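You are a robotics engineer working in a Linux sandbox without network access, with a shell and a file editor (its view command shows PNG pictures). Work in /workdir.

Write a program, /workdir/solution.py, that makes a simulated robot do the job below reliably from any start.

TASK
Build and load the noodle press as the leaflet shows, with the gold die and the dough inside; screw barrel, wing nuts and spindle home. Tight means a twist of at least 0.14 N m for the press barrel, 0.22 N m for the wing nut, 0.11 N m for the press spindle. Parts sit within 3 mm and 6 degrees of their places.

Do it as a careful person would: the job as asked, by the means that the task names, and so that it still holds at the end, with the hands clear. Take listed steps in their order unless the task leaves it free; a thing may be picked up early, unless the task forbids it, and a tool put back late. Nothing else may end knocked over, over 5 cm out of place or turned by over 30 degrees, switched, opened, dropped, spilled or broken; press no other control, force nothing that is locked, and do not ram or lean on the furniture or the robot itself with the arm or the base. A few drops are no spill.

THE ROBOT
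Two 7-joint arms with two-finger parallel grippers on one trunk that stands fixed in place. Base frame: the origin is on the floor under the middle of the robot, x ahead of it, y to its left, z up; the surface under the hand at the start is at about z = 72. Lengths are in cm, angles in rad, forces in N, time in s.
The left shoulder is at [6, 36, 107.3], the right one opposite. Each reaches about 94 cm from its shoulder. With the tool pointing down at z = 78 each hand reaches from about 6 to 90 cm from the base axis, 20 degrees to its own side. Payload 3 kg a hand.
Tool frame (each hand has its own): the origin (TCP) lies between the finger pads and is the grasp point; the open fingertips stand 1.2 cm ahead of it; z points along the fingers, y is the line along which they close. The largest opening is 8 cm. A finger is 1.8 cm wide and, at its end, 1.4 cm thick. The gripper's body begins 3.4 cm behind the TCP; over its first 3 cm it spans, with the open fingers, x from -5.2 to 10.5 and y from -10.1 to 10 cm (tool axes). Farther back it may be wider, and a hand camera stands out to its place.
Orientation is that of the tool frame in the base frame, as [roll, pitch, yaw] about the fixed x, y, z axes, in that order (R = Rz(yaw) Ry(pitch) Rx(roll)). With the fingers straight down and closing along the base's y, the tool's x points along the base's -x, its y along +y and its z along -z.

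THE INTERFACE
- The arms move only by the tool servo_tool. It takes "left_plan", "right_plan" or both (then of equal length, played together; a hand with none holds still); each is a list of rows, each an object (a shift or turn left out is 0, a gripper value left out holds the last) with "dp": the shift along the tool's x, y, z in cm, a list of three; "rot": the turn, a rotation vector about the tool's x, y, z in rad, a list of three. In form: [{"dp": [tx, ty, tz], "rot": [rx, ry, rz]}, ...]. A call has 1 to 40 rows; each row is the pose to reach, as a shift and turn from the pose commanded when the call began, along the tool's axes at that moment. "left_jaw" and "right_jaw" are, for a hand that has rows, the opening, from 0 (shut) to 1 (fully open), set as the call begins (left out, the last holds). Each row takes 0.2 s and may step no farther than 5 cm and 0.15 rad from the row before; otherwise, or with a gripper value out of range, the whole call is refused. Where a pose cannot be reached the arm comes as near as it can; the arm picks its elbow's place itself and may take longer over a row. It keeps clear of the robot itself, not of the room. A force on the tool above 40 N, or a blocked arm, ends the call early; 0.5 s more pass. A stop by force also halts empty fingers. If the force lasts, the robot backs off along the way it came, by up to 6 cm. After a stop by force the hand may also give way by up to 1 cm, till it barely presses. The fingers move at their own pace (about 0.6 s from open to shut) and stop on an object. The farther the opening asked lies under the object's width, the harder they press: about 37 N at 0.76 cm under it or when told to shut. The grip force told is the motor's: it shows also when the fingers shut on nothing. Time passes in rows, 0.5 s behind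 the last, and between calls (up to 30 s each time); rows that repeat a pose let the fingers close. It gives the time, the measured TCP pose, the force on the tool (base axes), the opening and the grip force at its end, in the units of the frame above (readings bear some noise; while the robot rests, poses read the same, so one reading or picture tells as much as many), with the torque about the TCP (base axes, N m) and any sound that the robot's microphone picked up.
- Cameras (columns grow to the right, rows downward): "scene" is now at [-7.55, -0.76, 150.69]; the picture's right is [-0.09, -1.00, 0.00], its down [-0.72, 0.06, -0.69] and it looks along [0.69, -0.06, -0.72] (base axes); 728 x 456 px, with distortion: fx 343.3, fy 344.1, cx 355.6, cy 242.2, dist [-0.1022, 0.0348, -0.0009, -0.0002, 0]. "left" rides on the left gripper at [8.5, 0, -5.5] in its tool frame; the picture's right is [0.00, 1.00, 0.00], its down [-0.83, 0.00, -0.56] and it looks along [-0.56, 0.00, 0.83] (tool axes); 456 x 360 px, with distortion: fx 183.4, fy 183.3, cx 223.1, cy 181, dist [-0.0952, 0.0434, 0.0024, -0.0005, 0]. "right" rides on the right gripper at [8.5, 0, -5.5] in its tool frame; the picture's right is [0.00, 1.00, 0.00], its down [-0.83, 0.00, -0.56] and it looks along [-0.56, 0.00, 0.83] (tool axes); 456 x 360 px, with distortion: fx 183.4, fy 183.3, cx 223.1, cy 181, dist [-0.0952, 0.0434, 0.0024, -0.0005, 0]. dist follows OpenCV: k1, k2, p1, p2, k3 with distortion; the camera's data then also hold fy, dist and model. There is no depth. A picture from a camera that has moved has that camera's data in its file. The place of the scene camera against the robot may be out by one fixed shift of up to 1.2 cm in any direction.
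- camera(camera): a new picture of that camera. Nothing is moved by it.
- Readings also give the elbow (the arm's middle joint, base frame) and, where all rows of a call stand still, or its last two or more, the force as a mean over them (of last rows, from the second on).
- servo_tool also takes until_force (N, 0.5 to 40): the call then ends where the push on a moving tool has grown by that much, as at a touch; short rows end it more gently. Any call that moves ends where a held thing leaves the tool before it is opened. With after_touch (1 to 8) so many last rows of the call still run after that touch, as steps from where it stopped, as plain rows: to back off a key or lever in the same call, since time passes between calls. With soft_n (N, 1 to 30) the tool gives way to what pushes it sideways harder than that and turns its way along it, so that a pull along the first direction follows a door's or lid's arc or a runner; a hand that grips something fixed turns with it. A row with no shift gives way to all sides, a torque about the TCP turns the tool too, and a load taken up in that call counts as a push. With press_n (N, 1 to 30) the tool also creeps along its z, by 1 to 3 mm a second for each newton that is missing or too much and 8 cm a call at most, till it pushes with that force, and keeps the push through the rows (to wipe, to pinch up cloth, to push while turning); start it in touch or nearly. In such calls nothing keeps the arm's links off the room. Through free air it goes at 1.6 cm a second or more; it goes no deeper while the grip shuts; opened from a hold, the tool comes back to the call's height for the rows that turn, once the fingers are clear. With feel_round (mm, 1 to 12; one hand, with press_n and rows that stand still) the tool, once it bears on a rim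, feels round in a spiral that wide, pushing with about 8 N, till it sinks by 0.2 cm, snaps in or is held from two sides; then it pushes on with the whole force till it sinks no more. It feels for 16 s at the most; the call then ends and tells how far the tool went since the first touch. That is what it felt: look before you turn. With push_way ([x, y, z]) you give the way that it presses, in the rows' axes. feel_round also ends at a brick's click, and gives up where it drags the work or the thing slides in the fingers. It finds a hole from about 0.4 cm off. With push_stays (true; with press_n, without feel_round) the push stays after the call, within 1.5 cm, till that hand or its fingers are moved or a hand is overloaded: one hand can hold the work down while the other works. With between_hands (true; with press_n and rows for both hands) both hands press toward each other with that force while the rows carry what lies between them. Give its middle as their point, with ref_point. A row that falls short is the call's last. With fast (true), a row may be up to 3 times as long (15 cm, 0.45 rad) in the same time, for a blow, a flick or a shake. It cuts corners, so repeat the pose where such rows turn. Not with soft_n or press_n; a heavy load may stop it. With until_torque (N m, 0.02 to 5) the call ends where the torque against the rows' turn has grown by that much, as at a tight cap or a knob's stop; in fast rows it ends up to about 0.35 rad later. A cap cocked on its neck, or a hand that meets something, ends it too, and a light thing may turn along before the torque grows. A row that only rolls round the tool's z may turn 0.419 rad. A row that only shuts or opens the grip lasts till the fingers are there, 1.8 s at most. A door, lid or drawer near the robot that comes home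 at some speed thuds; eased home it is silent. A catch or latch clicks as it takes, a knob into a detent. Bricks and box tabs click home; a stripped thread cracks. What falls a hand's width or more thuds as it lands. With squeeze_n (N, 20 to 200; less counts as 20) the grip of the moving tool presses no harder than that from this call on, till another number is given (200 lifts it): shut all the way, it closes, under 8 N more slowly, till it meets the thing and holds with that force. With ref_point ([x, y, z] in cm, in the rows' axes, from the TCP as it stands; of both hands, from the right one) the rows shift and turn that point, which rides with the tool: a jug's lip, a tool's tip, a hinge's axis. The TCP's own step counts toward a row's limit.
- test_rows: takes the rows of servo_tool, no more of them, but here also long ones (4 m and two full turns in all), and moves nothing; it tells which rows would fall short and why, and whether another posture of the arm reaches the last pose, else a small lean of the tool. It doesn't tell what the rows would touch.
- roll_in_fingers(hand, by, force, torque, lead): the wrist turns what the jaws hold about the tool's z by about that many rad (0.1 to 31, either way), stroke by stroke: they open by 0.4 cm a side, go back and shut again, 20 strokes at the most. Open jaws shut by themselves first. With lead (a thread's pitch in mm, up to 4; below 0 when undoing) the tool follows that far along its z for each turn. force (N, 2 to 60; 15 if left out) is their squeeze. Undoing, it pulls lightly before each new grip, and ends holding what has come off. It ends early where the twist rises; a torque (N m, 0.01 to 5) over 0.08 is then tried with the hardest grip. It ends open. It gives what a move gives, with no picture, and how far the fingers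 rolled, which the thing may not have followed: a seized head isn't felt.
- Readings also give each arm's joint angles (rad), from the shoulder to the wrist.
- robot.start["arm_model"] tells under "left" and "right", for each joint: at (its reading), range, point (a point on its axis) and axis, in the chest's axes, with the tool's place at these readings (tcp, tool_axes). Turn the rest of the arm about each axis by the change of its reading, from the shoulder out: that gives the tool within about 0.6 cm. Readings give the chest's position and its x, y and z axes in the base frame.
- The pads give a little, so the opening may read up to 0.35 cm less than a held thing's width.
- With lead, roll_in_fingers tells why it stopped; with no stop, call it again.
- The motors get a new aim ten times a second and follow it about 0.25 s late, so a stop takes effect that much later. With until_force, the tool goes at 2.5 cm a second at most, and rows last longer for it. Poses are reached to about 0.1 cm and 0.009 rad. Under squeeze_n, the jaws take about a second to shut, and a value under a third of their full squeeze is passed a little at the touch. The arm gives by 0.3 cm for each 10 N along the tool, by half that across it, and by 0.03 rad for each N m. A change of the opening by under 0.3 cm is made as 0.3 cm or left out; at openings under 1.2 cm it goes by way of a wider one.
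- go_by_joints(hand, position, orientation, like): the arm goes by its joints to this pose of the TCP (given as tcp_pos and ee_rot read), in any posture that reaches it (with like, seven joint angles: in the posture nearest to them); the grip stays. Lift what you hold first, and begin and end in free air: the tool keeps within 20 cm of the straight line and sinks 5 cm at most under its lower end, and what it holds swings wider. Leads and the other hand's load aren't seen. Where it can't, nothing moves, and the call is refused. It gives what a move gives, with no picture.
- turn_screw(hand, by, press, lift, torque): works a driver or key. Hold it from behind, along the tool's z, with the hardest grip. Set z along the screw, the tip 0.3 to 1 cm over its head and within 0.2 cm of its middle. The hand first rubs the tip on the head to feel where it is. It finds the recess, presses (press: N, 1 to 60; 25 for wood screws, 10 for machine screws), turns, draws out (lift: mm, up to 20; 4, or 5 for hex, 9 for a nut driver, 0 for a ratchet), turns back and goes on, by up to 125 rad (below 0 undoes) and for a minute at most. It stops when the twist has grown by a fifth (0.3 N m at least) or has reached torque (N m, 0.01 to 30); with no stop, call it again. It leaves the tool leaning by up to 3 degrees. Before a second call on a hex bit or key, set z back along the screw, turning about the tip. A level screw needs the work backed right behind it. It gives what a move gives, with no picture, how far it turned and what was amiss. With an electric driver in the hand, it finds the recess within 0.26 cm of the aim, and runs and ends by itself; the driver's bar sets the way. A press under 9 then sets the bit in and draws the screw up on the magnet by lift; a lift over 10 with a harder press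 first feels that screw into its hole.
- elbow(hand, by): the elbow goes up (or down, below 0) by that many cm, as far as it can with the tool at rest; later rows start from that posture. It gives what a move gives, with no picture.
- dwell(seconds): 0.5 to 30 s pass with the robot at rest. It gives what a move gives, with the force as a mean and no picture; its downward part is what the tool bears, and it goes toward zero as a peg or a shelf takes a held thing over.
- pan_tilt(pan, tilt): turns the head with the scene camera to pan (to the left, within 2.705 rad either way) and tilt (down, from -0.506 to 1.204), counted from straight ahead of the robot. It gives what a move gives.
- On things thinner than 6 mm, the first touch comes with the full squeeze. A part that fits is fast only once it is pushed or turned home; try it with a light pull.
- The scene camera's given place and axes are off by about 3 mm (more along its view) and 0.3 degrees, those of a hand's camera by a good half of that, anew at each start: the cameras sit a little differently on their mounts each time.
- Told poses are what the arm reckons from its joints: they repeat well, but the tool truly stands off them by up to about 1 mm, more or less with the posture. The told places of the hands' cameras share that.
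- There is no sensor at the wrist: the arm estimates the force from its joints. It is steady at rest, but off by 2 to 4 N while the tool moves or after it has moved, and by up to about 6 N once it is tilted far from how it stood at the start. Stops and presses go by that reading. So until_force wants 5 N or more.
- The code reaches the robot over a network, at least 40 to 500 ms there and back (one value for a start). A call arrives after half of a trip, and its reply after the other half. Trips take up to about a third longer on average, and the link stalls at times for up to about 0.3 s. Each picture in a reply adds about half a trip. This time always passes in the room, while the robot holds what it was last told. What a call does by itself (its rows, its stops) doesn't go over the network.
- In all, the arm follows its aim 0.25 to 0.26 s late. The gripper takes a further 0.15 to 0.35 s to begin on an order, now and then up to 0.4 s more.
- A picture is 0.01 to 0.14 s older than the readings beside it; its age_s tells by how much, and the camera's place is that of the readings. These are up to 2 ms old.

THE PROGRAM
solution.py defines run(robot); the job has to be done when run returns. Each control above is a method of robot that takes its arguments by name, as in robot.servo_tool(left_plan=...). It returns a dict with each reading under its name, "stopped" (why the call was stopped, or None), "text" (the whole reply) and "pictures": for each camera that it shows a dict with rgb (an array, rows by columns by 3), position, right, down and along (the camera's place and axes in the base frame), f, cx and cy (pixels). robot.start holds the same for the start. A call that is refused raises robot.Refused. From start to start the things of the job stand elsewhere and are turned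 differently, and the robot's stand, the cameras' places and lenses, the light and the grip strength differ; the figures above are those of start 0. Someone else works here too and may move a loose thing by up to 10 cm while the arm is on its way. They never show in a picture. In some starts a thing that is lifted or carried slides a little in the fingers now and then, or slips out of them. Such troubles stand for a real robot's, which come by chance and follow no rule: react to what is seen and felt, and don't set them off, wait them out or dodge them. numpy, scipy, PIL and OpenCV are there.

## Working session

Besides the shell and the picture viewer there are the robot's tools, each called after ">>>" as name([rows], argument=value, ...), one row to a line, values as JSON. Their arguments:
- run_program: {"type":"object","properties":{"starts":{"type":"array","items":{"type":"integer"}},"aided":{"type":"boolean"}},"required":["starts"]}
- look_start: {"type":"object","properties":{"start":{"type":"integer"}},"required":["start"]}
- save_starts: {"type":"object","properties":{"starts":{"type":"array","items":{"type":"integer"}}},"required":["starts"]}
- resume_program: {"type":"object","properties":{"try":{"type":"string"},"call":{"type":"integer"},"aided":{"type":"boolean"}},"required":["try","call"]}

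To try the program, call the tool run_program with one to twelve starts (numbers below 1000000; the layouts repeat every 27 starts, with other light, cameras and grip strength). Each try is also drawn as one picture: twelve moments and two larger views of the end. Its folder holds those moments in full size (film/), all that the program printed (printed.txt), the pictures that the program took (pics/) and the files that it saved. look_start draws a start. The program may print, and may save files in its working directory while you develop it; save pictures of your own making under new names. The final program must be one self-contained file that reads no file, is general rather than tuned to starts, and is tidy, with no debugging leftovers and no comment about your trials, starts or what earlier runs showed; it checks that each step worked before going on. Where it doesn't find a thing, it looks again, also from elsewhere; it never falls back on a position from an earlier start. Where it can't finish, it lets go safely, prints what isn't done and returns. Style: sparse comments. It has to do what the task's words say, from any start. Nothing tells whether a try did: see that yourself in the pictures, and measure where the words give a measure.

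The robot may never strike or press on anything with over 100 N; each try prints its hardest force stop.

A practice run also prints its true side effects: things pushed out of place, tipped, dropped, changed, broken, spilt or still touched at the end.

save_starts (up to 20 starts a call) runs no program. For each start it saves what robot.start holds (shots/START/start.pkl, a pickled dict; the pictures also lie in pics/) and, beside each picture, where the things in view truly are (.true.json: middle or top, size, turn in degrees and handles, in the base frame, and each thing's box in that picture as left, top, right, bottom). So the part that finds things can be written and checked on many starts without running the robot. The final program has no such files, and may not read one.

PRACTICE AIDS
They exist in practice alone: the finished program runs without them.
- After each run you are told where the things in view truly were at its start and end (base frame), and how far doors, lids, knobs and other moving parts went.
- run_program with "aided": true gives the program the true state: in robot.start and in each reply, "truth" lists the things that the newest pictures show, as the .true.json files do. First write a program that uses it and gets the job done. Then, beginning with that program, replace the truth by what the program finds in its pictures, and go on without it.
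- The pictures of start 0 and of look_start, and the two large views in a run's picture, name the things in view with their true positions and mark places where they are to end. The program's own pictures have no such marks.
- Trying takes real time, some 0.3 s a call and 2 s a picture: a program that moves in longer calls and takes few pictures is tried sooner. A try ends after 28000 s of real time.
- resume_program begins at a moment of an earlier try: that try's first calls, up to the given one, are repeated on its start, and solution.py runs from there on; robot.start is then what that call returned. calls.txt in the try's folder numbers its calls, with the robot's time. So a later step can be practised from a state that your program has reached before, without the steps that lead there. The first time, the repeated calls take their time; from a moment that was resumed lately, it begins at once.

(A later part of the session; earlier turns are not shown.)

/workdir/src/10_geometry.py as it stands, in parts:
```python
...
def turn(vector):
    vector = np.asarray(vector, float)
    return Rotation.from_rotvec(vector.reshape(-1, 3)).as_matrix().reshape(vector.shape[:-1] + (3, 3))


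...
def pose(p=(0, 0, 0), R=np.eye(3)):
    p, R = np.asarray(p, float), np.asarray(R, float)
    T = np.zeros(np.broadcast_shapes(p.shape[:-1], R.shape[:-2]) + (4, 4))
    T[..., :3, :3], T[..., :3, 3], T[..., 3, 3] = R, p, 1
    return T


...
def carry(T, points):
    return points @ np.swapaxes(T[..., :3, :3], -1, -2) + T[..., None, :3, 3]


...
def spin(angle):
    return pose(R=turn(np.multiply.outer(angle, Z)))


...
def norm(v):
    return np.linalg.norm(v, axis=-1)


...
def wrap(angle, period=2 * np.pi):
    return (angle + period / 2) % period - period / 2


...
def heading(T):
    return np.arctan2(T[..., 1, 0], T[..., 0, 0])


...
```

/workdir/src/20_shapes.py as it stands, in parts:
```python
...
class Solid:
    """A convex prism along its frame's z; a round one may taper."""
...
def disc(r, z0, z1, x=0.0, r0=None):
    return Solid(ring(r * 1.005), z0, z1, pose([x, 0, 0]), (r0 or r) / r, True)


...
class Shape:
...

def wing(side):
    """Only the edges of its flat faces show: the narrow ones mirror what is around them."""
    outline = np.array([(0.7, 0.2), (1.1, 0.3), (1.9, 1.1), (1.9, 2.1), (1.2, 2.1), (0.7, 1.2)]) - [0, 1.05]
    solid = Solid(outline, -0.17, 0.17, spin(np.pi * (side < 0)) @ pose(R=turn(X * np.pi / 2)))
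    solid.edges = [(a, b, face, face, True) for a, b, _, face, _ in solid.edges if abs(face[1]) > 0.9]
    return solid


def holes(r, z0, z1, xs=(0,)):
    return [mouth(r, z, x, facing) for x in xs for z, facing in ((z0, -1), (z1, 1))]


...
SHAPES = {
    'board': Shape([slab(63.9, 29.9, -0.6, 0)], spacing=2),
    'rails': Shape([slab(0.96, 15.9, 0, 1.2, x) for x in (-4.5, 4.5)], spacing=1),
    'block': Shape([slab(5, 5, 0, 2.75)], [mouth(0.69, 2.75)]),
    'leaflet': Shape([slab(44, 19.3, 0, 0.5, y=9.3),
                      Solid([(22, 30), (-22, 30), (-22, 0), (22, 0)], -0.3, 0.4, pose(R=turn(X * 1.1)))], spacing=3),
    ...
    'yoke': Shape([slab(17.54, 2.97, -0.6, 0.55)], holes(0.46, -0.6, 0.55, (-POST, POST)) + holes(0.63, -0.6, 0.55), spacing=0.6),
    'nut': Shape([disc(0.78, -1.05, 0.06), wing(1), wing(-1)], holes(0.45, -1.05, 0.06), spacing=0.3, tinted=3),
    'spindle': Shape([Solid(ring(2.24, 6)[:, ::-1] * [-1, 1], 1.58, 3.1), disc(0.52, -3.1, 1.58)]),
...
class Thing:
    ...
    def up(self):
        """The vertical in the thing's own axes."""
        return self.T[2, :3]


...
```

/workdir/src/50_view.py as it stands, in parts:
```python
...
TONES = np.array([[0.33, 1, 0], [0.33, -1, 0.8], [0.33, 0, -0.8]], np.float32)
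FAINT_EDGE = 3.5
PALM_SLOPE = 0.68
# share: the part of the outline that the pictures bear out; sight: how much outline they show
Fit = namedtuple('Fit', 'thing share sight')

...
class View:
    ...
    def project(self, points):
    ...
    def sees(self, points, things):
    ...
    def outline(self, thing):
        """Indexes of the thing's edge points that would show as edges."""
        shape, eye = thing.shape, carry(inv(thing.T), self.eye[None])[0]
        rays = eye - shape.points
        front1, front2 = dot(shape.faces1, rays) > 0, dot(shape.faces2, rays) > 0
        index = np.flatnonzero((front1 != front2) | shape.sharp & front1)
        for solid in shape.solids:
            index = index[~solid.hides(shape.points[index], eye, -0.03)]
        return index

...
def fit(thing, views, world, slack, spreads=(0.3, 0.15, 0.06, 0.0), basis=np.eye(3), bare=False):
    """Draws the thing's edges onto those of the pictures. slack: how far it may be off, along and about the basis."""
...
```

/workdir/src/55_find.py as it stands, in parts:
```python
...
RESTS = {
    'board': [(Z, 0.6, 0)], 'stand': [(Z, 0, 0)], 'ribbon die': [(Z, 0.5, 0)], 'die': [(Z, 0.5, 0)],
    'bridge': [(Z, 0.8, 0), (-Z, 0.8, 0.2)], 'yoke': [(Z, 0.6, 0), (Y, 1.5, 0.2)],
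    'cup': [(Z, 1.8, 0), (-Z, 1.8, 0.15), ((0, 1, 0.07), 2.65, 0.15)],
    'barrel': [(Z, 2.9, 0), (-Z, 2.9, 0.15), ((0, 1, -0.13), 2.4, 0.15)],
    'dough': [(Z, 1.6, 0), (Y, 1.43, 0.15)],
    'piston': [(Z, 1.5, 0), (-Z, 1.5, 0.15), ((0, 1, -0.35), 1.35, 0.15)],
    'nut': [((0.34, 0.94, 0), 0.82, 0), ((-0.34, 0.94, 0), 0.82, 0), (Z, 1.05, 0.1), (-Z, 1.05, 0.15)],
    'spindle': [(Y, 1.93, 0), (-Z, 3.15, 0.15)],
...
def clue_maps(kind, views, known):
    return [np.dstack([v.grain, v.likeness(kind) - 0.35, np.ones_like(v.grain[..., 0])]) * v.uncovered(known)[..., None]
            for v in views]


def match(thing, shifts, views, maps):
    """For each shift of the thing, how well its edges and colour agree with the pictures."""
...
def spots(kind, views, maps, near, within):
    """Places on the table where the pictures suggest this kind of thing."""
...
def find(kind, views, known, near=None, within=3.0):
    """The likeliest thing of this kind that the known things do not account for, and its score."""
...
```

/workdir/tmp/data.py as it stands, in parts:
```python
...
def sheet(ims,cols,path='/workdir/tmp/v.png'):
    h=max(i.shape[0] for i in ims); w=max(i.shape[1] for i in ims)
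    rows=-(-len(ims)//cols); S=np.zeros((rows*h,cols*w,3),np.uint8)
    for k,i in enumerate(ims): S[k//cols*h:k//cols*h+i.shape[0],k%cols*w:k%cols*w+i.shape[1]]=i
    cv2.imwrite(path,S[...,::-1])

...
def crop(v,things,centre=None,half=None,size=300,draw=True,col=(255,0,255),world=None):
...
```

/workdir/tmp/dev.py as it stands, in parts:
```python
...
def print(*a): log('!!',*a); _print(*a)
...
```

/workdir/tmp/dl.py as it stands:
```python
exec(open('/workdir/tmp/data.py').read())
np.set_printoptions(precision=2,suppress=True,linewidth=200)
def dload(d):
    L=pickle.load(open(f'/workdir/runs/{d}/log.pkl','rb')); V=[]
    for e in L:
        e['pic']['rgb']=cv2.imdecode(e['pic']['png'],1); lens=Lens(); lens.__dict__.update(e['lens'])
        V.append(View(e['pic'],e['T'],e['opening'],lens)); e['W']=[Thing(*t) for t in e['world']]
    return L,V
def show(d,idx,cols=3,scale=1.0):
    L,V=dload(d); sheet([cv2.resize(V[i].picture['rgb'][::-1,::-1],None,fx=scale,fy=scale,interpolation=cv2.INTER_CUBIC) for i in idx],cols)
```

```bash
cd /workdir; cat tmp/data.py; cat tmp/findtest.py; cat tmp/closetest.py
```

```text
exec(open('/workdir/tmp/lib.py').read())
def load(start,run='032'):
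    L=pickle.load(open(f'/workdir/runs/{run}_start{start}/log.pkl','rb'))
    for e in L: e['pic']['rgb']=cv2.imdecode(e['pic']['png'],1)
    return L
def all_truth(L):
    seen=[]
    for e in L:
        for t in e['truth']:
            if (t['name'] in NAMES or 'leaflet' in t['name']) and not any(o['name']==t['name'] and (t['name']!='wing nut' or np.allclose(o['centre'],t['centre'],atol=1)) for o in seen): seen.append(t)
    return seen
def sheet(ims,cols,path='/workdir/tmp/v.png'):
    h=max(i.shape[0] for i in ims); w=max(i.shape[1] for i in ims)
    rows=-(-len(ims)//cols); S=np.zeros((rows*h,cols*w,3),np.uint8)
    for k,i in enumerate(ims): S[k//cols*h:k//cols*h+i.shape[0],k%cols*w:k%cols*w+i.shape[1]]=i
    cv2.imwrite(path,S[...,::-1])

def views_of(L):
    lens={h:Lens() for h in SIDES}
    V=[View(e['pic'],e['T'],e['opening'],lens[e['hand']]) for e in L]
    for h in SIDES: calibrate([v for v in V[:8] if v.lens is lens[h]])
    return V,lens
def crop(v,things,centre=None,half=None,size=300,draw=True,col=(255,0,255),world=None):
    t=things[0]
    c=v.project((t.p if centre is None else centre)[None])[0]
    if half is None: half=np.abs(v.project(carry(t.T,t.shape.corners))-c).max()*1.25+3
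    k=size/2/half
    M=np.array([[-k,0,size/2+k*c[0]],[0,-k,size/2+k*c[1]]])
    im=cv2.warpAffine(v.picture['rgb'],M,(size,size),flags=cv2.INTER_CUBIC)
    if draw:
      for t in things:
        i=v.outline(t); P=carry(t.T,t.shape.points[i])
        if world is not None: P=P[v.sees(P,[w for w in world if w is not t]+v.fingers)]
        uv=v.project(P)@M[:,:2].T+M[:,2]
        for q in uv: cv2.circle(im,(int(q[0]*16),int(q[1]*16)),14,col,-1,cv2.LINE_AA,4)
    return im
exec(open('/workdir/tmp/data.py').read())
import time
ORDER=['stand','bridge','yoke','cup','piston','die','spindle','ribbon die','barrel','dough','nut','nut']
def err(f,W):
    t=min([w for w in W if w.kind==f.kind],key=lambda w:norm(w.p-f.p))
    ax=np.degrees(np.arccos(np.clip(f.T[:3,2]@t.T[:3,2],-1,1)))
    if f.kind in BARS+('stand','board','leaflet'): ax=max(ax,np.degrees(np.arccos(min(1,abs(f.T[:3,0]@t.T[:3,0])))))
    return norm(f.p-t.p),ax
for s in sys.argv[1:]:
    run,s=s.split(':') if ':' in s else ('032',s)
    L=load(int(s),run); W=from_truth(all_truth(L[:8])); t0=time.time(); V,lens=views_of(L); V=V[:8]
    b,sc=find('board',V,[]); K=furnishings(b); out=[]
    for k in ORDER:
        if k=='bridge':
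            lf=find_leaflet(V,K); K+=lf; out.append('leaf %.1f/%.0f'%err(lf[0],W) if lf else '!!noleaf')
        f,sc=find(k,V,K)
        if f is None: out.append(k+' NONE'); continue
        e=err(f,W); g,sc2=find(k,V,K+[f]) if k in('die','dough','barrel','nut','spindle','ribbon die') and not(k=='nut' and not any(t.kind=='nut' for t in K)) else (None,0)
        K+=[f]*int(sc>.4)
        if k in('die','dough','barrel','nut','spindle','ribbon die') or e[0]>.3 or e[1]>8: out.append(('!!' if e[0]>.3 or e[1]>8 else '')+'%s %.2f/%.0f s%.2f'%(k[:4],*e,sc)+('>%.2f'%sc2 if g else ''))
    print(s,' '.join(out),'t%.0f'%(time.time()-t0),flush=True)
exec(open('/workdir/tmp/data.py').read())
rng=np.random.default_rng(1); R={}
for s in sys.argv[1:]:
    L=load(int(s)); W=from_truth(all_truth(L)); V,lens=views_of(L)
    for i in range(8,len(L)):
        e=L[i]
        if e['tag'][2]!=5: continue
        W=from_truth(e['truth']+[t for t in all_truth(L) if t['name'] not in [q['name'] for q in e['truth']]])
        t=min([w for w in W if w.kind==e['tag'][0]],key=lambda w:norm(w.p-e['tag'][1])); K=[w for w in W if w is not t]
        f,sc=find(t.kind,V[i-1:i+1],K,near=t.p,within=2.5+3*(t.kind in BARS))
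        if f is None: print(s,t.kind,'NONE'); continue
        r=fit(f,V[i-1:i+1],K,[0]*6,(0,)); VV=V[:8]+V[i-1:i+1]; ra=Fit(polish([f],VV,K,clue_maps(f.kind,VV,K))[0],0,0)
        ax=lambda f:np.degrees(np.arccos(np.clip(f.T[:3,2]@t.T[:3,2],-1,1)))
        tl=lambda f:abs(np.degrees(np.arccos(np.clip(f.T[2,2],-1,1))-np.arccos(np.clip(t.T[2,2],-1,1))))
        R.setdefault(t.kind,[]).append([norm((f.p-t.p)[:2]),abs(f.p-t.p)[2],tl(f),norm((ra.thing.p-t.p)[:2]),abs(ra.thing.p-t.p)[2],tl(ra.thing),sc,r.share])
        if norm(f.p-t.p)>.25 or tl(f)>5 or sc<.5: print(s,t.kind,t.p,(f.p-t.p).round(2),'all',(ra.thing.p-t.p).round(2),'tilt %.0f est %.0f %.0f sc %.2f sh %.2f'%(np.degrees(np.arccos(np.clip(t.T[2,2],-1,1))),np.degrees(np.arccos(f.T[2,2])),np.degrees(np.arccos(ra.thing.T[2,2])),sc,r.share))
np.set_printoptions(suppress=True,linewidth=200)
for k,v in R.items(): print(k.ljust(8),np.median(v,0).round(2),np.min(v,0)[-2:].round(2))
```

```bash
cd /workdir; for s in 6 9; do echo "=== $s"; sed -n '/== nut/,$p' runs/035_start$s/log.txt | grep -v "more screw" | cut -c1-150 | grep -E "==|!!|move|grip|both|lower|felt|seated|closely|stop" | head -75; done
```

```text
=== 6
== nut at call 187
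 413 #191 v45 both nut 0.77 [64.25  5.98 73.42] t90 ERR [-0.05 -0.02  0.02] t90 y13
 413 #191 v45 move nut 4.33 [64.25  5.98 73.42] t90 right hold((0, 0, -0.25), 1.56, '') [61.65  5.91 73.92]
 425 #194 v45 grip nut 1.51 42.30 [-0.04  0.02 -0.06]
 441 #203 v47 both nut 0.83 [61.88  5.72 73.42] t90 ERR [0.08 0.02 0.02] t90 y11
 441 #203 v47 move nut 14.64 [61.88  5.72 73.42] t90 right hold((0, 0, 0.75), 3.7, 'tip up') [61.14  5.76 74.76]
 449 #206 v47 grip nut 3.60 42.00 [ 0.01  0.02 -0.1 ]
 466 #215 v49 both nut 0.47 [61.18  5.76 73.65] t0 ERR [-0.02  0.06  0.05] t0 y62
 472 #219 v51 closely nut 0.62 [61.18  5.71 73.65] t0 ERR [-0.02  0.01  0.05] t0 y62
!! nut: the nut could not be taken the right way
== nut at call 240
!! nut: the nut could not be taken the right way
== nut at call 268
!! nut: the nut could not be taken the right way
== nut at call 313
!! nut: the nut could not be taken the right way
== nut at call 343
!! nut: the nut could not be taken the right way
== nut at call 388
 923 #402 v116 both nut 0.66 [61.22  5.84 73.65] t0 ERR [0.02 0.14 0.05] t0 y62
 923 #402 v116 move nut 0.00 [61.22  5.84 73.65] t0 right hold((0, 0, 0), 3.8, 'seat') False
 935 #406 v116 grip nut 3.71 42.50 [-0.01  0.01 -0.01]
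 946 #413 v117 lower nut 0.77 [76.99 -9.86 91.22] t0 [0.3, 0.7, 1.8]
   > stop: stopped in row 10 (right hand): the held thing left the tool; the commanded pose is now the measured one
 971 #425 v117 stroke nut 1.00 -0.07 1.91 0.00 stopped in row 10 (right hand): the held thing left the tool; the commanded pose is now the measured on
   > stop: stopped in row 8 (right hand): the held thing left the tool; the commanded pose is now the measured one
1087 #487 v117 stroke nut 11.00 0.16 1.91 0.80 stopped in row 8 (right hand): the held thing left the tool; the commanded pose is now the measured one
   > stop: stopped in row 8 (right hand): the torque grew by the amount asked; the commanded pose is now the measured one
1108 #498 v117 stroke nut 13.00 0.25 1.54 29.50 stopped in row 8 (right hand): the torque grew by the amount asked; the commanded pose is now the meas
1117 #506 v118 seated nut 0.25 [ 77.06 -10.03  90.48] t0 ERR [ 0.06 -0.13  0.08] t0 y-1 [ 0.08 -0.04  0.03] 33.30 0.25
== nut at call 506
1126 #510 v120 both nut 0.53 [ 59.01 -36.35  72.7 ] t104 ERR [-0.19 -0.05 -0.1 ] t90 y-173
1126 #510 v120 move nut 7.59 [ 59.01 -36.35  72.7 ] t104 right hold((0, 0, -0.25), 1.56, '') [ 60.56 -30.77  74.6 ]
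1139 #513 v120 grip nut 1.36 42.10 [ 0.05 -0.03 -0.21]
1156 #522 v122 both nut 0.81 [ 60.17 -30.99  73.42] t90 ERR [-0.03 -0.09  0.02] t90 y-141
1156 #522 v122 move nut 13.67 [ 60.17 -30.99  73.42] t90 right hold((0, 0, 0.75), 3.7, 'tip up') [ 60.17 -19.49  74.75]
1165 #525 v122 grip nut 3.60 41.80 [-0.03 -0.01 -0.25]
1187 #535 v124 both nut 0.52 [ 60.33 -19.56  73.65] t0 ERR [-0.07 -0.06  0.05] t0 y138
1187 #535 v124 move nut 0.00 [ 60.33 -19.56  73.65] t0 left hold((0, 0, 0), 3.8, 'seat') False
1195 #538 v124 grip nut 3.71 42.00 [-0.04  0.02  0.05]
1204 #543 v125 lower nut 0.80 [78.22  3.96 91.25] t0 [-1.8, -2.4, 0.1]
   > stop: stopped in row 7 (left hand): the held thing left the tool; the commanded pose is now the measured one
1319 #594 v125 stroke nut 10.00 0.01 2.09 0.10 stopped in row 7 (left hand): the held thing left the tool; the commanded pose is now the measured one 
   > stop: stopped in row 10 (left hand): the held thing left the tool; the commanded pose is now the measured one
1361 #621 v125 stroke nut 13.00 0.14 1.86 0.10 stopped in row 10 (left hand): the held thing left the tool; the commanded pose is now the measured one
   > stop: stopped in row 8 (left hand): the torque grew by the amount asked; the commanded pose is now the measured one
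1376 #630 v125 stroke nut 14.00 0.03 1.80 1.20 stopped in row 8 (left hand): the torque grew by the amount asked; the commanded pose is now the measur
1382 #635 v126 seated nut 0.24 [78.15  3.94 90.51] t0 ERR [-0.05  0.04  0.11] t0 y48 [-0.03  0.02  0.06] 31.89 0.21
== spindle at call 635
1392 #640 v128 both spindle 0.66 [ 85.49 -24.49  74.53] t90 ERR [-0.01 -0.09  0.03] t90 y-155
1392 #640 v128 move spindle 6.93 [ 85.49 -24.49  74.53] t90 right hold((0, 0, 2.45), 4.2, 'tip up') [ 73.71 -26.9   74.94]
1401 #643 v128 grip spindle 4.35 41.30 [-0.03  0.    0.02]
1415 #652 v130 both spindle 0.60 [ 74.59 -29.05  74.5 ] t83 ERR [-0.11 -0.05  0.  ] t90 y-156
1415 #652 v130 move spindle 3.21 [ 74.59 -29.05  74.5 ] t83 right hold((0, 0, 2.45), 4.2, 'tip up') [ 82.32 -29.09  79.06]
1423 #655 v130 grip spindle 4.41 42.50 [-0.   -0.05  0.05]
1437 #662 v131 lower spindle 0.05 [ 82.55 -28.86  75.95] t0 [-1.2, 0.3, 1.5]
1446 #668 v133 both spindle 0.47 [ 82.51 -28.98  75.64] t1 ERR [ 0.01  0.02 -0.26] t0 y125
1446 #668 v133 move spindle 0.00 [ 82.51 -28.98  75.64] t1 right hold((0, 0, 2.35), 4.2, 'seat') False
1454 #671 v133 grip spindle 4.38 42.30 [ 0.   -0.05  0.03]
1468 #678 v134 lower spindle 1.17 [77.69 -3.03 92.27] t0 [1.9, 0.7, 1.4]
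   > stop: stopped in row 3 (right hand): it sank and bears again, or is held from two sides; the commanded pose is now the measured one
1473 #679 v134 felt spindle -0.04 [77.5  -3.15 91.06] t0 [-0.1  -0.12 -0.04] [0.0, -0.1, 1.1]
   > stop: stopped in row 16 (right hand): the torque grew by the amount asked; the commanded pose is now the measured one
1558 #724 v139 stroke spindle 4.00 [77.6  -3.02 91.1 ] t0 ERR [-0.1  -0.02  0.5 ] t0 y73 0.12 3.89 0.21 stopped in row 16 (right hand): the torque gre
1563 #729 v140 seated spindle 0.55 [77.3  -2.94 90.71] t7 ERR [-0.4   0.06  0.11] t0 y73 [-0.23  0.1  -0.39] 71.78 0.47
!! The press is built and loaded.
=== 9
== nut at call 181
 423 #185 v40 both nut 0.76 [ 72.41 -30.92  73.42] t90 ERR [ 0.01 -0.02  0.02] t90 y50
 423 #185 v40 move nut 1.88 [ 72.41 -30.92  73.42] t90 right hold((0, 0, -0.25), 1.56, '') [ 68.04 -31.83  73.92]
   > stop: stopped in row 1 (right hand): the force on the tool passed its limit at 40 N (the readings are from after the stop); the commanded pose is
 431 #188 v40 grip nut 3.64 0.00 [ 0.05  0.02 -0.13]
!! nut: the fingers did not close on the nut as planned
== nut at call 190
 439 #194 v42 both nut 0.79 [ 72.43 -30.87  73.42] t90 ERR [-0.07 -0.07  0.02] t90 y51
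 439 #194 v42 move nut 1.88 [ 72.43 -30.87  73.42] t90 right hold((0, 0, -0.25), 1.56, '') [ 68.04 -31.83  73.92]
 452 #197 v42 grip nut 1.56 35.40 [ 0.01 -0.   -0.13]
 469 #206 v44 both nut 0.87 [ 68.29 -31.79  73.42] t90 ERR [-0.01  0.11  0.02] t90 y50
 469 #206 v44 move nut 13.71 [ 68.29 -31.79  73.42] t90 right hold((0, 0, 0.75), 3.7, 'tip up') [ 66.43 -21.6   74.75]
 478 #209 v44 grip nut 3.54 35.00 [ 0.07  0.01 -0.09]
 495 #218 v46 both nut 0.72 [ 66.76 -21.71  73.65] t0 ERR [-0.14  0.09  0.05] t0 y-48
 495 #218 v46 move nut 0.00 [ 66.76 -21.71  73.65] t0 right hold((0, 0, 0), 3.8, 'seat') False
 505 #221 v46 grip nut 3.72 34.90 [-0.01  0.   -0.01]
 519 #228 v47 lower nut 0.80 [76.64 -9.78 91.25] t0 [4.7, 2.1, 1.2]
   > stop: stopped in row 10 (right hand): the held thing left the tool; the commanded pose is now the measured one
 543 #235 v47 stroke nut 2.00 0.13 1.87 0.90 stopped in row 10 (right hand): the held thing left the tool; the commanded pose is now the measured one 
   > stop: stopped in row 10 (right hand): the held thing left the tool; the commanded pose is now the measured one
 659 #300 v47 stroke nut 10.00 0.08 1.74 1.00 stopped in row 10 (right hand): the held thing left the tool; the commanded pose is now the measured one
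   > stop: stopped in row 9 (right hand): the torque grew by the amount asked; the commanded pose is now the measured one
 676 #309 v47 stroke nut 11.00 0.13 1.61 5.00 stopped in row 9 (right hand): the torque grew by the amount asked; the commanded pose is now the measur
 688 #318 v48 seated nut 0.25 [76.68 -9.74 90.49] t0 ERR [0.08 0.06 0.09] t0 y-11 [ 0.04 -0.06  0.04] 32.98 0.18
== nut at call 318
 699 #323 v50 both nut 0.67 [71.37 18.34 73.42] t90 ERR [-0.03  0.04  0.02] t90 y82
 699 #323 v50 move nut 5.28 [71.37 18.34 73.42] t90 left hold((0, 0, -0.25), 1.56, '') [64.1  14.33 73.92]
 712 #326 v50 grip nut 1.56 35.20 [ 0.07 -0.03 -0.09]
 730 #335 v52 both nut 0.81 [64.3  14.32 73.42] t90 ERR [-0.1   0.02  0.02] t90 y112
 730 #335 v52 move nut 16.52 [64.3  14.32 73.42] t90 left hold((0, 0, 0.75), 3.7, 'tip up') [65.07  4.17 74.76]
 739 #338 v52 grip nut 3.59 35.20 [ 0.07  0.03 -0.1 ]
 758 #347 v54 both nut 0.48 [65.08  4.13 73.65] t0 ERR [-0.02 -0.07  0.05] t0 y119
 766 #351 v56 closely nut 0.61 [65.08  4.15 73.65] t0 ERR [-0.02 -0.05  0.05] t0 y119
!! nut: the nut could not be taken the right way
== nut at call 376
 852 #382 v67 both nut 0.67 [65.12  4.08 73.65] t0 ERR [ 0.02 -0.12  0.05] t0 y119
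 852 #382 v67 move nut 0.00 [65.12  4.08 73.65] t0 left hold((0, 0, 0), 3.8, 'seat') False
 869 #386 v67 grip nut 3.72 35.10 [ 0.03 -0.03  0.01]
 884 #393 v68 lower nut 0.86 [78.33  4.09 91.31] t0 [-0.3, 1.6, 0.4]
   > stop: stopped in row 2 (left hand): the held thing left the tool; the commanded pose is now the measured one
   > stop: stopped in row 8 (left hand): the torque grew by the amount asked; the commanded pose is now the measured one
1003 #439 v68 stroke nut 11.00 0.19 1.98 16.20 stopped in row 8 (left hand): the torque grew by the amount asked; the commanded pose is now the measur
1009 #444 v69 seated nut 0.24 [78.3   4.12 90.5 ] t1 ERR [-0.1   0.02  0.1 ] t0 y-134 [-0.03  0.04  0.05] 33.18 0.19
== spindle at call 444
1021 #449 v71 both spindle 0.65 [ 79.9  -38.1   73.93] t90 ERR [0.   0.1  0.03] t90 y16
1021 #449 v71 move spindle 1.20 [ 79.9  -38.1   73.93] t90 right hold((0, 0, 0.3), 1.0, '') [ 73.44 -29.38  75.09]
1029 #452 v71 grip spindle 1.01 34.30 [-0.01  0.05 -0.06]
1045 #461 v73 both spindle 0.61 [ 73.39 -29.25  74.69] t85 ERR [-0.01  0.05  0.19] t90 y2
1045 #461 v73 move spindle 3.35 [ 73.39 -29.25  74.69] t85 right hold((0, 0, 2.45), 4.2, 'tip up') [ 82.34 -28.96  79.06]
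1055 #464 v73 grip spindle 4.42 35.40 [ 0.01 -0.01 -0.06]
1065 #469 v74 lower spindle 2.61 [ 82.58 -29.    78.51] t0 [-0.8, -0.8, 3.0]
   > stop: stopped in row 3 (right hand): it sank and bears again, or is held from two sides; the commanded pose is now the measured one
1071 #470 v74 felt spindle 0.06 [ 82.7  -29.05  75.96] t0 [ 0.09 -0.07  0.06] [-0.7, 1.1, 3.3]
1080 #476 v76 both spindle 0.52 [ 82.41 -28.88  75.86] t1 ERR [ 0.01  0.12 -0.04] t0 y74
1080 #476 v76 move spindle 0.00 [ 82.41 -28.88  75.86] t1 right hold((0, 0, 2.35), 4.2, 'seat') False
1089 #479 v76 grip spindle 4.29 35.00 [-0.    0.01  0.02]
1109 #489 v78 lower spindle 0.18 [77.38 -2.77 91.28] t0 [-5.6, -1.9, 1.9]
   > stop: stopped in row 9 (right hand): the torque grew by the amount asked; the commanded pose is now the measured one
1259 #562 v87 stroke spindle 8.00 [77.46 -2.67 91.1 ] t0 ERR [0.06 0.03 0.5 ] t0 y26 0.10 4.45 2.08 stopped in row 9 (right hand): the torque grew by 
1273 #572 v88 seated spindle 0.54 [77.55 -2.77 90.66] t2 ERR [ 0.15 -0.07  0.06] t0 y17 [ 0.02 -0.12 -0.44] 63.60 0.69
!! The press is built and loaded.
```

```bash
cd /workdir; cat > tmp/t.py <<'E'
exec(open('/workdir/tmp/dl.py').read())
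ims=[]
for d,idx in (('035_start11',(52,53,55,65,66,80,117,118,143,144)),('035_start14',(46,47,49,57,62,63,59,65))):
    L,V=dload(d)
    for i in idx:
        T=[t for t in L[i]['truth'] if t['name']=='wing nut' and t['tilt']<5]
        if not T: continue
        t=T[0]; th=Thing('nut',pose(np.array(t['centre'])+[0,0,0.05],turn(Z*np.radians(t['yaw']))))
        ims.append(crop(V[i],[th],size=250,draw=False))
sheet(ims,6)
E
python3 tmp/t.py
```

```text
(no output)
```

View /workdir/tmp/v.png

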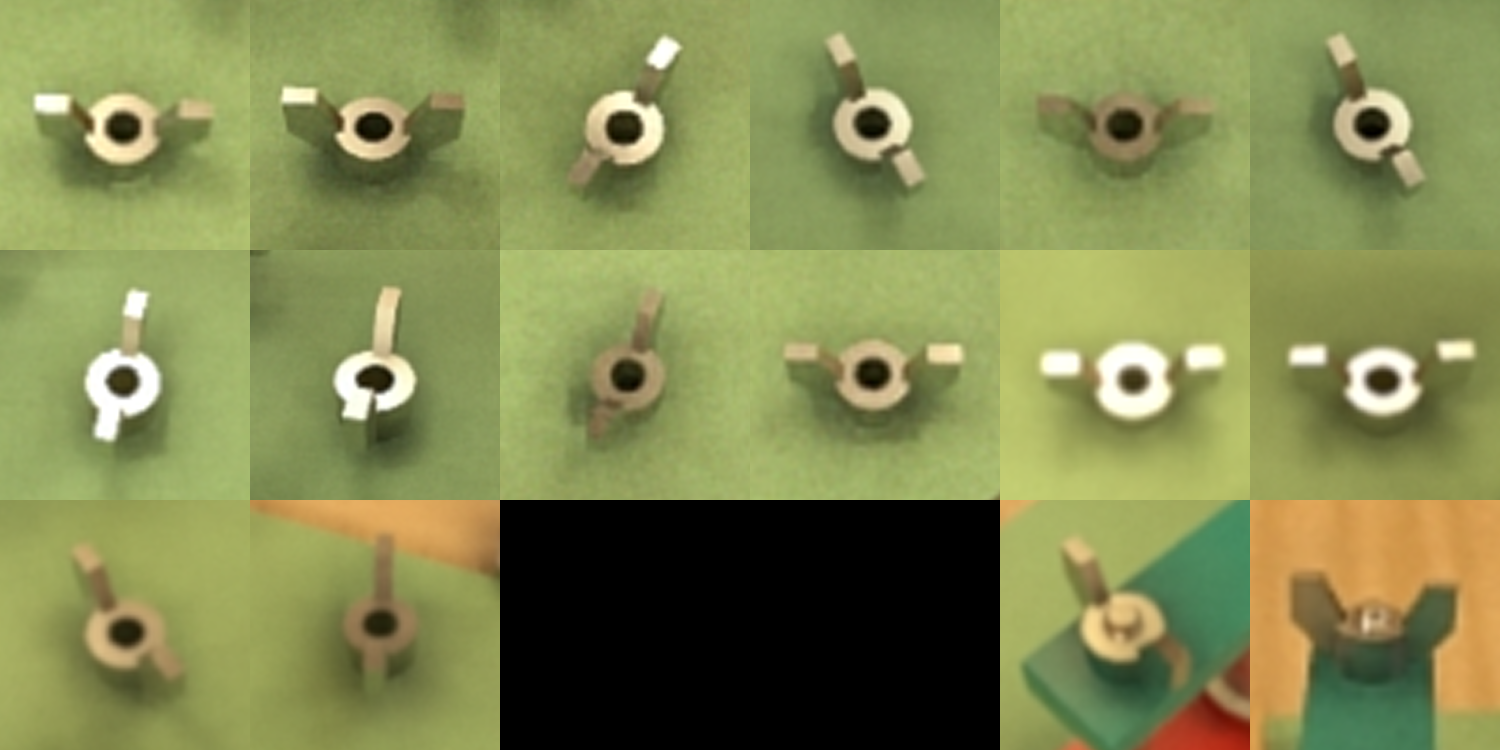

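```bash
cd /workdir; cat tmp/lib.py; cp -r src /tmp/src_035
python3 - <<'E'
import re
p='/workdir/src/20_shapes.py'; s=open(p).read()
s=s.replace('''def wing(side):
    """Only the edges of its flat faces show: the narrow ones mirror what is around them."""
    outline = np.array([(0.7, 0.2), (1.1, 0.3), (1.9, 1.1), (1.9, 2.1), (1.2, 2.1), (0.7, 1.2)]) - [0, 1.05]
    solid = Solid(outline, -0.17, 0.17, spin(np.pi * (side < 0)) @ pose(R=turn(X * np.pi / 2)))
    solid.edges = [(a, b, face, face, True) for a, b, _, face, _ in solid.edges if abs(face[1]) > 0.9]
    return solid
''','''def wing(side):
    outline = np.array([(0.7, 0.2), (1.1, 0.3), (1.9, 1.1), (1.9, 2.1), (1.2, 2.1), (0.7, 1.2)]) - [0, 1.05]
    return Solid(outline, -0.17, 0.17, spin(np.pi * (side < 0)) @ pose(R=turn(X * np.pi / 2)))
''')
open(p,'w').write(s)
p='/workdir/src/50_view.py'; s=open(p).read()
s=s.replace('''        index = np.flatnonzero((front1 != front2) | shape.sharp & front1)
''','''        shown = (front1 != front2) | shape.sharp & front1
        if thing.kind == 'nut':  # its steep faces mirror the floor and do not stand out from it
            shown &= front1 & (shape.faces1 @ thing.up > LIT) | front2 & (shape.faces2 @ thing.up > LIT) | KEEP(shape,thing)
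        index = np.flatnonzero(shown)
''')
s=s.replace("FAINT_EDGE = 3.5\n","FAINT_EDGE = 3.5\nLIT=0.45\nKEEP=lambda shape,thing: False\n")
open(p,'w').write(s)
E
cat > tmp/nuttest.py <<'E'
exec(open('/workdir/tmp/dl.py').read())
CASES=[]
for d in ('035_start11','035_start14','035_start6','035_start9'):
    L,V=dload(d); last=None
    for i in range(8,len(L)):
        if L[i]['load']: continue
        for t in L[i]['truth']:
            if t['name']=='wing nut' and t['centre'][2]<80 and norm(V[i].eye-t['centre'])<22 and V[i].sees(np.array([t['centre']],float),[]).all():
                key=(tuple(np.round(V[i].eye/2)),tuple(t['centre']))
                if key not in [c[0] for c in CASES]: CASES.append((key,d,i,t,V[i],[w for w in L[i]['W'] if w.kind!='nut']))
def test(verbose=False):
    R={0:[],1:[]}
    for key,d,i,t,v,K in CASES:
        K=[w for w in K if norm(w.p-t['centre'])>2.5 or w.kind=='board']
        f,sc=find('nut',[v],K,np.array(t['centre']),2.5)
        if f is None: print(d,i,'none'); continue
        st=t['tilt']<5; tilt=np.degrees(np.arccos(np.clip(f.T[2,2],-1,1)))
        ye=np.degrees(wrap(heading(f.T)-np.radians(t['yaw']),np.pi))
        R[st].append([sc,norm((f.p-t['centre'])[:2]),abs(tilt-t['tilt']),abs(ye)])
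        if verbose and (sc<.55 or abs(tilt-t['tilt'])>10 or abs(ye)>8): print(d,i,'st' if st else 'ly','sc %.2f'%sc,f.p-t['centre'],'tilt %.0f yawerr %.0f'%(tilt,ye))
    for k,v in R.items(): v=np.array(v); print('standing' if k else 'lying',len(v),'score',np.percentile(v[:,0],[0,10,50]),'err',np.percentile(v[:,1],[50,90,100]),'tilt>10',(v[:,2]>10).sum(),'yaw>8',(v[:,3]>8).sum(),flush=True)
E
cat > tmp/t.py <<'E'
exec(open('/workdir/tmp/nuttest.py').read())
print(len(CASES)); test(True)
E
time python3 tmp/t.py
```

```text
import glob,json,sys,pickle
for _f in sorted(glob.glob('/workdir/src/[0-8]*.py')):
    exec(compile(open(_f).read(),_f,'exec'))
NAMES={'press bridge':'bridge','round-hole die':'die','ribbon die':'ribbon die','noodle cup':'cup','noodle dough roll':'dough','piston':'piston','press yoke':'yoke','press barrel':'barrel','wing nut':'nut','press spindle':'spindle','press stand':'stand','noodle press kit board':'board'}
def truth_of(s):
    out=[]
    for f in glob.glob(f'/workdir/shots/{s}/pics/000_*.true.json'):
        T=json.load(open(f)); T=T['things'] if isinstance(T,dict) else T
        for t in T:
            if t['name'] in NAMES and not any(o['name']==t['name'] and np.allclose(o['centre'],t['centre'],atol=0.3) for o in out): out.append(t)
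    return out
def from_truth(L,y0=None):
    st=[t for t in L if t['name']=='noodle press kit board']
    y0=st[0]['centre'][1] if st else -3.0 if y0 is None else y0
    q=spin(-np.pi/2)[:3,:3]
    W=[Thing('board',pose([73,y0,72.6],q)),Thing('rails',pose([78,y0+21.5,72.6],q)),Thing('block',pose([82.5,y0-26,72.6],q))]
    if not any(t['name']=='press stand' for t in L): W.append(Thing('stand',pose([77.5,y0,72.6],q)))
    for t in L:
        if 'leaflet' in t['name']: W.append(Thing('leaflet',pose([*t['centre'][:2],72],turn(Z*np.radians(t['yaw'])))@pose([0,-9.65,0])))
        k=NAMES.get(t['name'])
        if k in (None,'board') or 'yaw' not in t: continue
        c=np.array(t['centre'],float); yaw=np.radians(t['yaw']); tl=np.radians(t['tilt'])
        if k in (None,'board'): continue
        R=turn(Z*yaw)
        if k=='stand': c[2]=72.6
        elif t['tilt']>45:
            R=R@turn(X*tl)
            if k=='nut' and t['tilt']==90 and t['foot_top_z'][1]-t['foot_top_z'][0]>2.5: R=R@turn(Z*0.35)
        elif t['tilt']>0:
            if k in('yoke','bridge'): R=R@turn(Y*tl) if t['tilt']<10 or k=='bridge' and 0 else R@turn(X*tl)
            else:
                d=np.array([(c[0]-73)/15,(c[1]-y0)/32]); o=np.zeros(3); i=np.abs(d).argmax(); o[i]=np.sign(d[i])
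                R=turn(np.cross(Z,o)*tl)@R
        W.append(Thing(k,pose(c,R)))
    return W
117
035_start11 52 st sc 0.53 [-0.09  0.05  0.05] tilt 0 yawerr 0
035_start11 53 st sc 0.49 [-0.09  0.05  0.05] tilt 0 yawerr 0
035_start11 54 st sc 0.50 [-0.06  0.07  0.05] tilt 0 yawerr 0
035_start11 64 st sc 0.49 [-0.12  0.15  0.05] tilt 0 yawerr 1
035_start11 66 st sc 0.41 [ 0.03 -0.01  0.05] tilt 0 yawerr 1
035_start11 68 st sc 0.53 [ 0.03 -1.06 -0.18] tilt 90 yawerr 3
035_start11 69 st sc 0.38 [-0.13  0.08  0.05] tilt 0 yawerr 0
035_start11 70 st sc 0.46 [ 0.98 -0.59 -0.18] tilt 90 yawerr 41
035_start11 79 st sc 0.54 [-0.1   0.17  0.05] tilt 0 yawerr 1
035_start11 83 st sc 0.52 [-0.08  0.08  0.05] tilt 0 yawerr 1
035_start11 109 st sc 0.54 [-0.07  0.03  0.05] tilt 0 yawerr 0
035_start11 112 st sc 0.48 [ 0.08 -0.04  0.05] tilt 0 yawerr 1
035_start11 124 st sc 0.34 [-0.09  0.08  0.05] tilt 0 yawerr 2
035_start11 144 st sc 0.54 [0.04 0.05 0.05] tilt 0 yawerr -1
035_start11 145 st sc 0.46 [0.04 0.04 0.05] tilt 0 yawerr 0
035_start11 154 st sc 0.53 [0.05 0.03 0.05] tilt 0 yawerr -0
035_start14 57 ly sc 0.68 [-2.03  0.02  0.25] tilt 0 yawerr 70
035_start6 49 st sc 0.54 [-0.    0.04  0.05] tilt 0 yawerr 1
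035_start6 52 st sc 0.46 [ 0.07 -0.09  0.05] tilt 0 yawerr 0
035_start6 53 st sc 0.49 [ 0.06 -0.1   0.05] tilt 0 yawerr 0
035_start6 55 st sc 0.42 [ 0.09 -0.1   0.05] tilt 0 yawerr 1
035_start6 89 st sc 0.49 [0.01 0.1  0.05] tilt 0 yawerr 0
035_start6 90 st sc 0.45 [-0.02  0.06  0.05] tilt 0 yawerr 1
035_start9 27 ly sc 0.47 [-0.01  0.02  0.02] tilt 90 yawerr -1
035_start9 57 st sc 0.50 [0.04 0.06 0.05] tilt 0 yawerr 0
lying 57 score [0.47 0.68 0.83] err [0.09 0.19 2.03] tilt>10 1 yaw>8 1
standing 60 score [0.34 0.46 0.58] err [0.09 0.22 1.14] tilt>10 2 yaw>8 1
real	0m49.899s
user	0m48.597s
sys	0m1.424s
```

```bash
cd /workdir; cat > tmp/t.py <<'E'
exec(open('/workdir/tmp/dl.py').read())
ims=[]
for d,idx in (('035_start11',(52,53,55,66,118,124,145)),('035_start14',(47,63)),('035_start6',(52,55,90))):
    L,V=dload(d)
    for i in idx:
        T=[t for t in L[i]['truth'] if t['name']=='wing nut' and t['tilt']<5]
        if not T: continue
        t=T[0]; th=Thing('nut',pose(np.array(t['centre'])+[0,0,0.05],turn(Z*np.radians(t['yaw']))))
        th=fit(th,[V[i]],[],[.3,.3,0,0,0,.1]).thing
        m=clue_maps('nut',[V[i]],[]); a=match(th,np.zeros((1,3)),[V[i]],m)[0]; m[0][...,2]=0; b=match(th,np.zeros((1,3)),[V[i]],m)[0]
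        print(d,i,'%.2f edge %.2f'%(a,b))
        ims.append(crop(V[i],[th],size=370))
sheet(ims,4)
E
python3 tmp/t.py
```

```text
035_start11 52 0.64 edge 0.46
035_start11 53 0.61 edge 0.50
035_start11 55 0.74 edge 0.50
035_start11 66 0.49 edge 0.40
035_start11 118 0.83 edge 0.62
035_start11 124 0.45 edge 0.42
035_start11 145 0.56 edge 0.48
035_start14 47 0.66 edge 0.51
035_start14 63 0.00 edge 0.00
035_start6 52 0.54 edge 0.42
035_start6 55 0.51 edge 0.38
035_start6 90 0.54 edge 0.49
```

View /workdir/tmp/v.png

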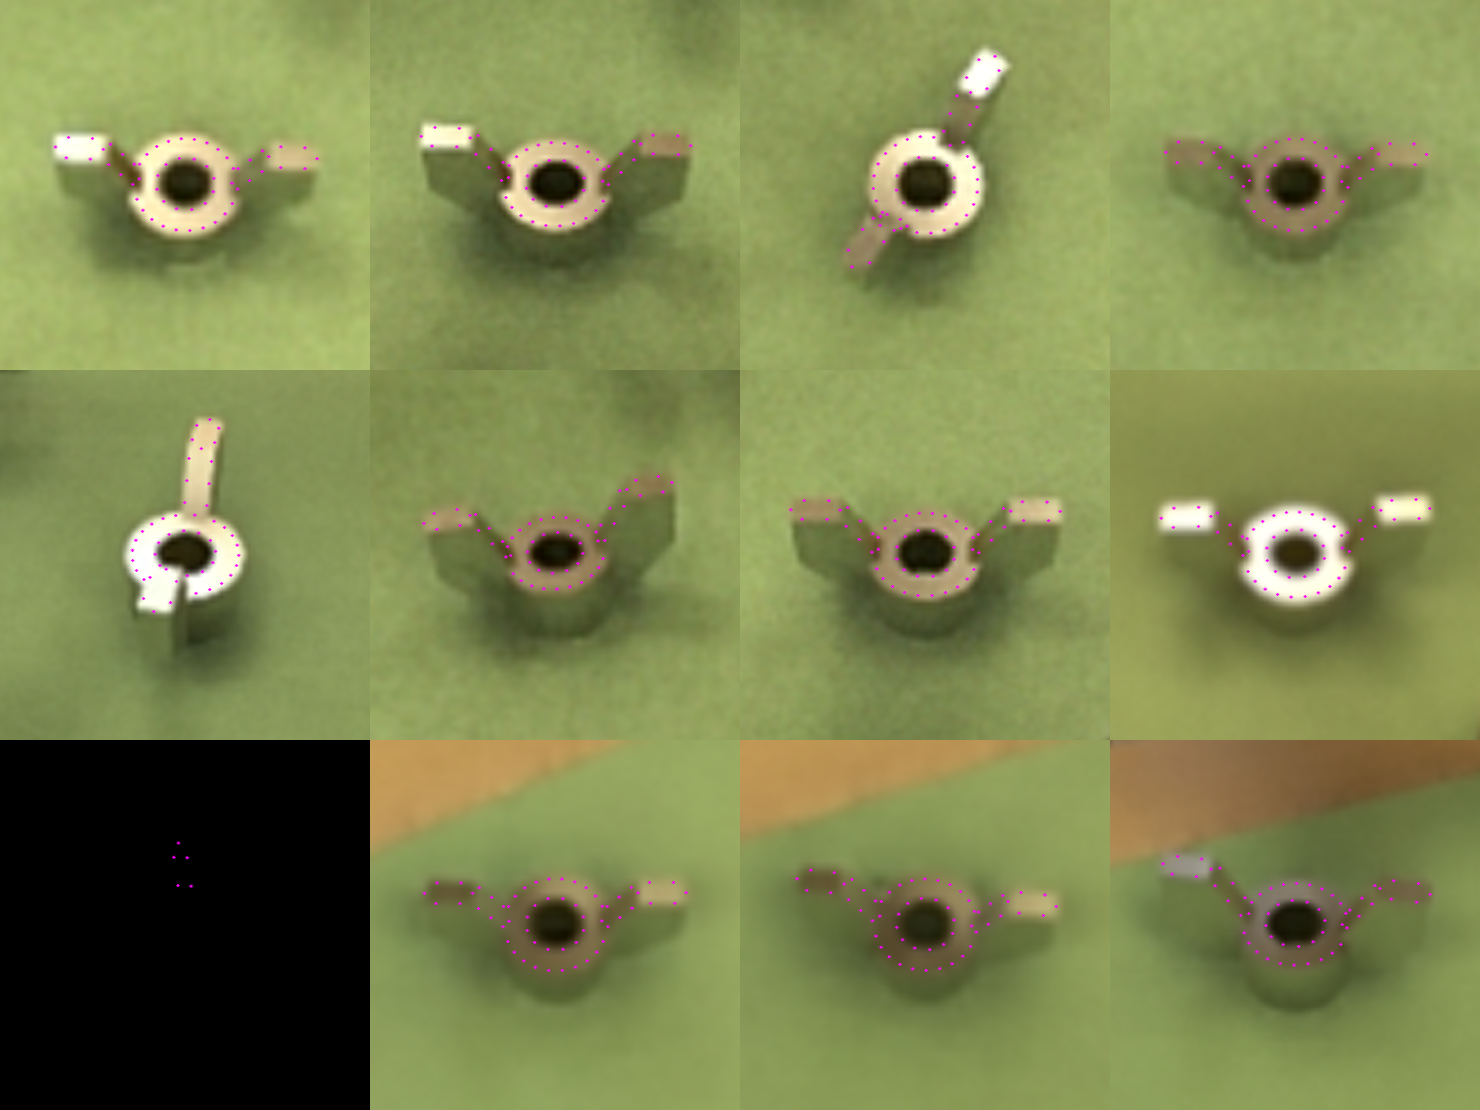

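```bash
cd /workdir; cat > tmp/t.py <<'E'
exec(open('/workdir/tmp/nuttest.py').read())
RESTS['nut'][2]=(Z,1.05,0.0)
SHAPES['nut']=Shape([disc(0.8, -1.05, 0.06), wing(1), wing(-1)], holes(0.4, -1.05, 0.06), spacing=0.3, tinted=3)
LIT=0.6; test()
KEEP=lambda shape,thing: ~shape.sharp&(abs(thing.up[2])<0.7); test(True)
E
time python3 tmp/t.py
```

```text
lying 57 score [0.47 0.68 0.83] err [0.09 0.18 2.07] tilt>10 1 yaw>8 1
standing 60 score [0.5  0.63 0.79] err [0.09 0.2  0.26] tilt>10 0 yaw>8 0
035_start11 69 st sc 0.53 [-0.14  0.09  0.05] tilt 0 yawerr 0
035_start11 124 st sc 0.50 [-0.1   0.09  0.05] tilt 0 yawerr 1
035_start14 57 ly sc 0.75 [-2.07  0.07  0.25] tilt 0 yawerr -87
035_start9 27 ly sc 0.45 [-0.03  0.03  0.02] tilt 90 yawerr -1
lying 57 score [0.45 0.68 0.81] err [0.1  0.18 2.07] tilt>10 1 yaw>8 1
standing 60 score [0.5  0.63 0.79] err [0.09 0.2  0.26] tilt>10 0 yaw>8 0
real	1m6.489s
user	1m5.337s
sys	0m1.336s
```

```bash
cd /workdir; python3 - <<'E'
p='/workdir/src/20_shapes.py'; s=open(p).read()
s=s.replace("Shape([disc(0.78, -1.05, 0.06), wing(1), wing(-1)], holes(0.45, -1.05, 0.06)","Shape([disc(0.8, -1.05, 0.06), wing(1), wing(-1)], holes(0.4, -1.05, 0.06)")
open(p,'w').write(s)
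p='/workdir/src/50_view.py'; s=open(p).read()
s=s.replace("LIT=0.45\nKEEP=lambda shape,thing: False\n","").replace("> LIT)","> 0.6)").replace(" | KEEP(shape,thing)","")
open(p,'w').write(s)
p='/workdir/src/55_find.py'; s=open(p).read()
s=s.replace("(Z, 1.05, 0.1), (-Z, 1.05, 0.15)]","(Z, 1.05, 0.03), (-Z, 1.05, 0.15)]")
open(p,'w').write(s)
E
cat > tmp/t.py <<'E'
exec(open('/workdir/tmp/dl.py').read())
ims=[]
for d,idx,c in (('035_start11',(66,81,96,112),(62.7,-18.8,73)),('035_start14',(57,),(56.4,-11,73))):
    L,V=dload(d)
    for i in idx:
        K=[w for w in L[i]['W'] if not(w.kind=='nut' and norm(w.p-c)<3)]
        f,sc=find('nut',[V[i]],K,np.array(c),12); print(d,i,f.p,sc)
        m=clue_maps('nut',[V[i]],K); 
        for sp in spots('nut',[V[i]],m,np.array(c),12):
            g,s2=find('nut',[V[i]],K,sp,1); print('   ',sp,g.p,'%.2f'%s2)
        im=V[i].picture['rgb'].copy()
        for q in V[i].project(carry(f.T,f.shape.points[V[i].outline(f)])): cv2.circle(im,tuple(q.astype(int)),1,(255,0,255))
        ims.append(im[::-1,::-1])
sheet(ims,3)
E
python3 tmp/t.py
```

```text
035_start11 66 [ 54.28 -18.24  72.82] 0.5424541774313467
    [ 55.5 -13.    0. ] [ 54.34 -12.53  72.82] 0.51
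    [ 55.5 -10.    0. ] [ 54.3  -11.4   72.82] 0.48
    [ 55.5 -18.    0. ] [ 54.28 -18.24  72.82] 0.54
    [ 55.5 -22.5   0. ] [ 54.21 -23.64  72.82] 0.49
    [ 62.5 -19.    0. ] [ 62.73 -18.82  73.65] 0.54
    [ 55.5 -28.    0. ] [ 54.14 -28.17  72.82] 0.45
035_start11 81 [ 54.31 -18.19  72.82] 0.5610820336168707
    [ 55.5 -12.5   0. ] [ 54.4  -12.42  72.82] 0.54
    [55.5 -9.5  0. ] [54.32 -9.63 72.82] 0.50
    [ 55.5 -18.    0. ] [ 54.31 -18.19  72.82] 0.56
    [ 55.5 -22.5   0. ] [ 54.08 -23.77  72.82] 0.46
    [ 62.5 -19.    0. ] [ 62.73 -18.8   73.65] 0.61
    [ 55.5 -28.    0. ] [ 54.15 -29.1   72.82] 0.46
035_start11 96 [ 54.3  -18.19  72.82] 0.5619222160667209
    [ 55.5 -12.5   0. ] [ 54.35 -12.51  72.82] 0.51
    [ 55.5 -18.    0. ] [ 54.3  -18.19  72.82] 0.56
    [ 55.5 -26.5   0. ] [ 54.11 -25.73  72.82] 0.46
    [55.5 -9.5  0. ] [ 53.87 -10.08  72.82] 0.49
    [ 55.5 -23.5   0. ] [ 54.29 -24.22  72.82] 0.48
    [ 62.5 -19.    0. ] [ 62.74 -18.81  73.65] 0.59
035_start11 112 [ 56.01 -13.48  72.98] 0.7512477376806528
    [ 56. -18.   0.] [ 54.99 -17.89  72.82] 0.52
    [ 55.5 -21.    0. ] [ 54.99 -21.93  72.82] 0.49
    [ 56. -15.   0.] [ 54.92 -15.86  72.82] 0.55
    [ 62.5 -19.    0. ] [ 62.78 -18.84  73.65] 0.61
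    [ 55.5 -27.    0. ] [ 54.64 -26.36  72.82] 0.51
    [56. -9.  0.] [54.95 -9.18 72.82] 0.54
035_start14 57 [ 54.33 -10.93  73.05] 0.7226119195373956
    [55.5 -5.5  0. ] [54.44 -3.98 72.82] 0.57
    [56.  -9.5  0. ] [ 54.33 -10.93  73.05] 0.72
    [ 55.5 -19.    0. ] [ 54.45 -19.84  72.82] 0.53
    [ 55.5 -13.5   0. ] [ 54.47 -12.51  72.82] 0.56
    [55.5 -2.5  0. ] [54.23 -2.82 72.82] 0.59
    [55.5  0.5  0. ] [54.35  0.06 72.82] 0.68
```

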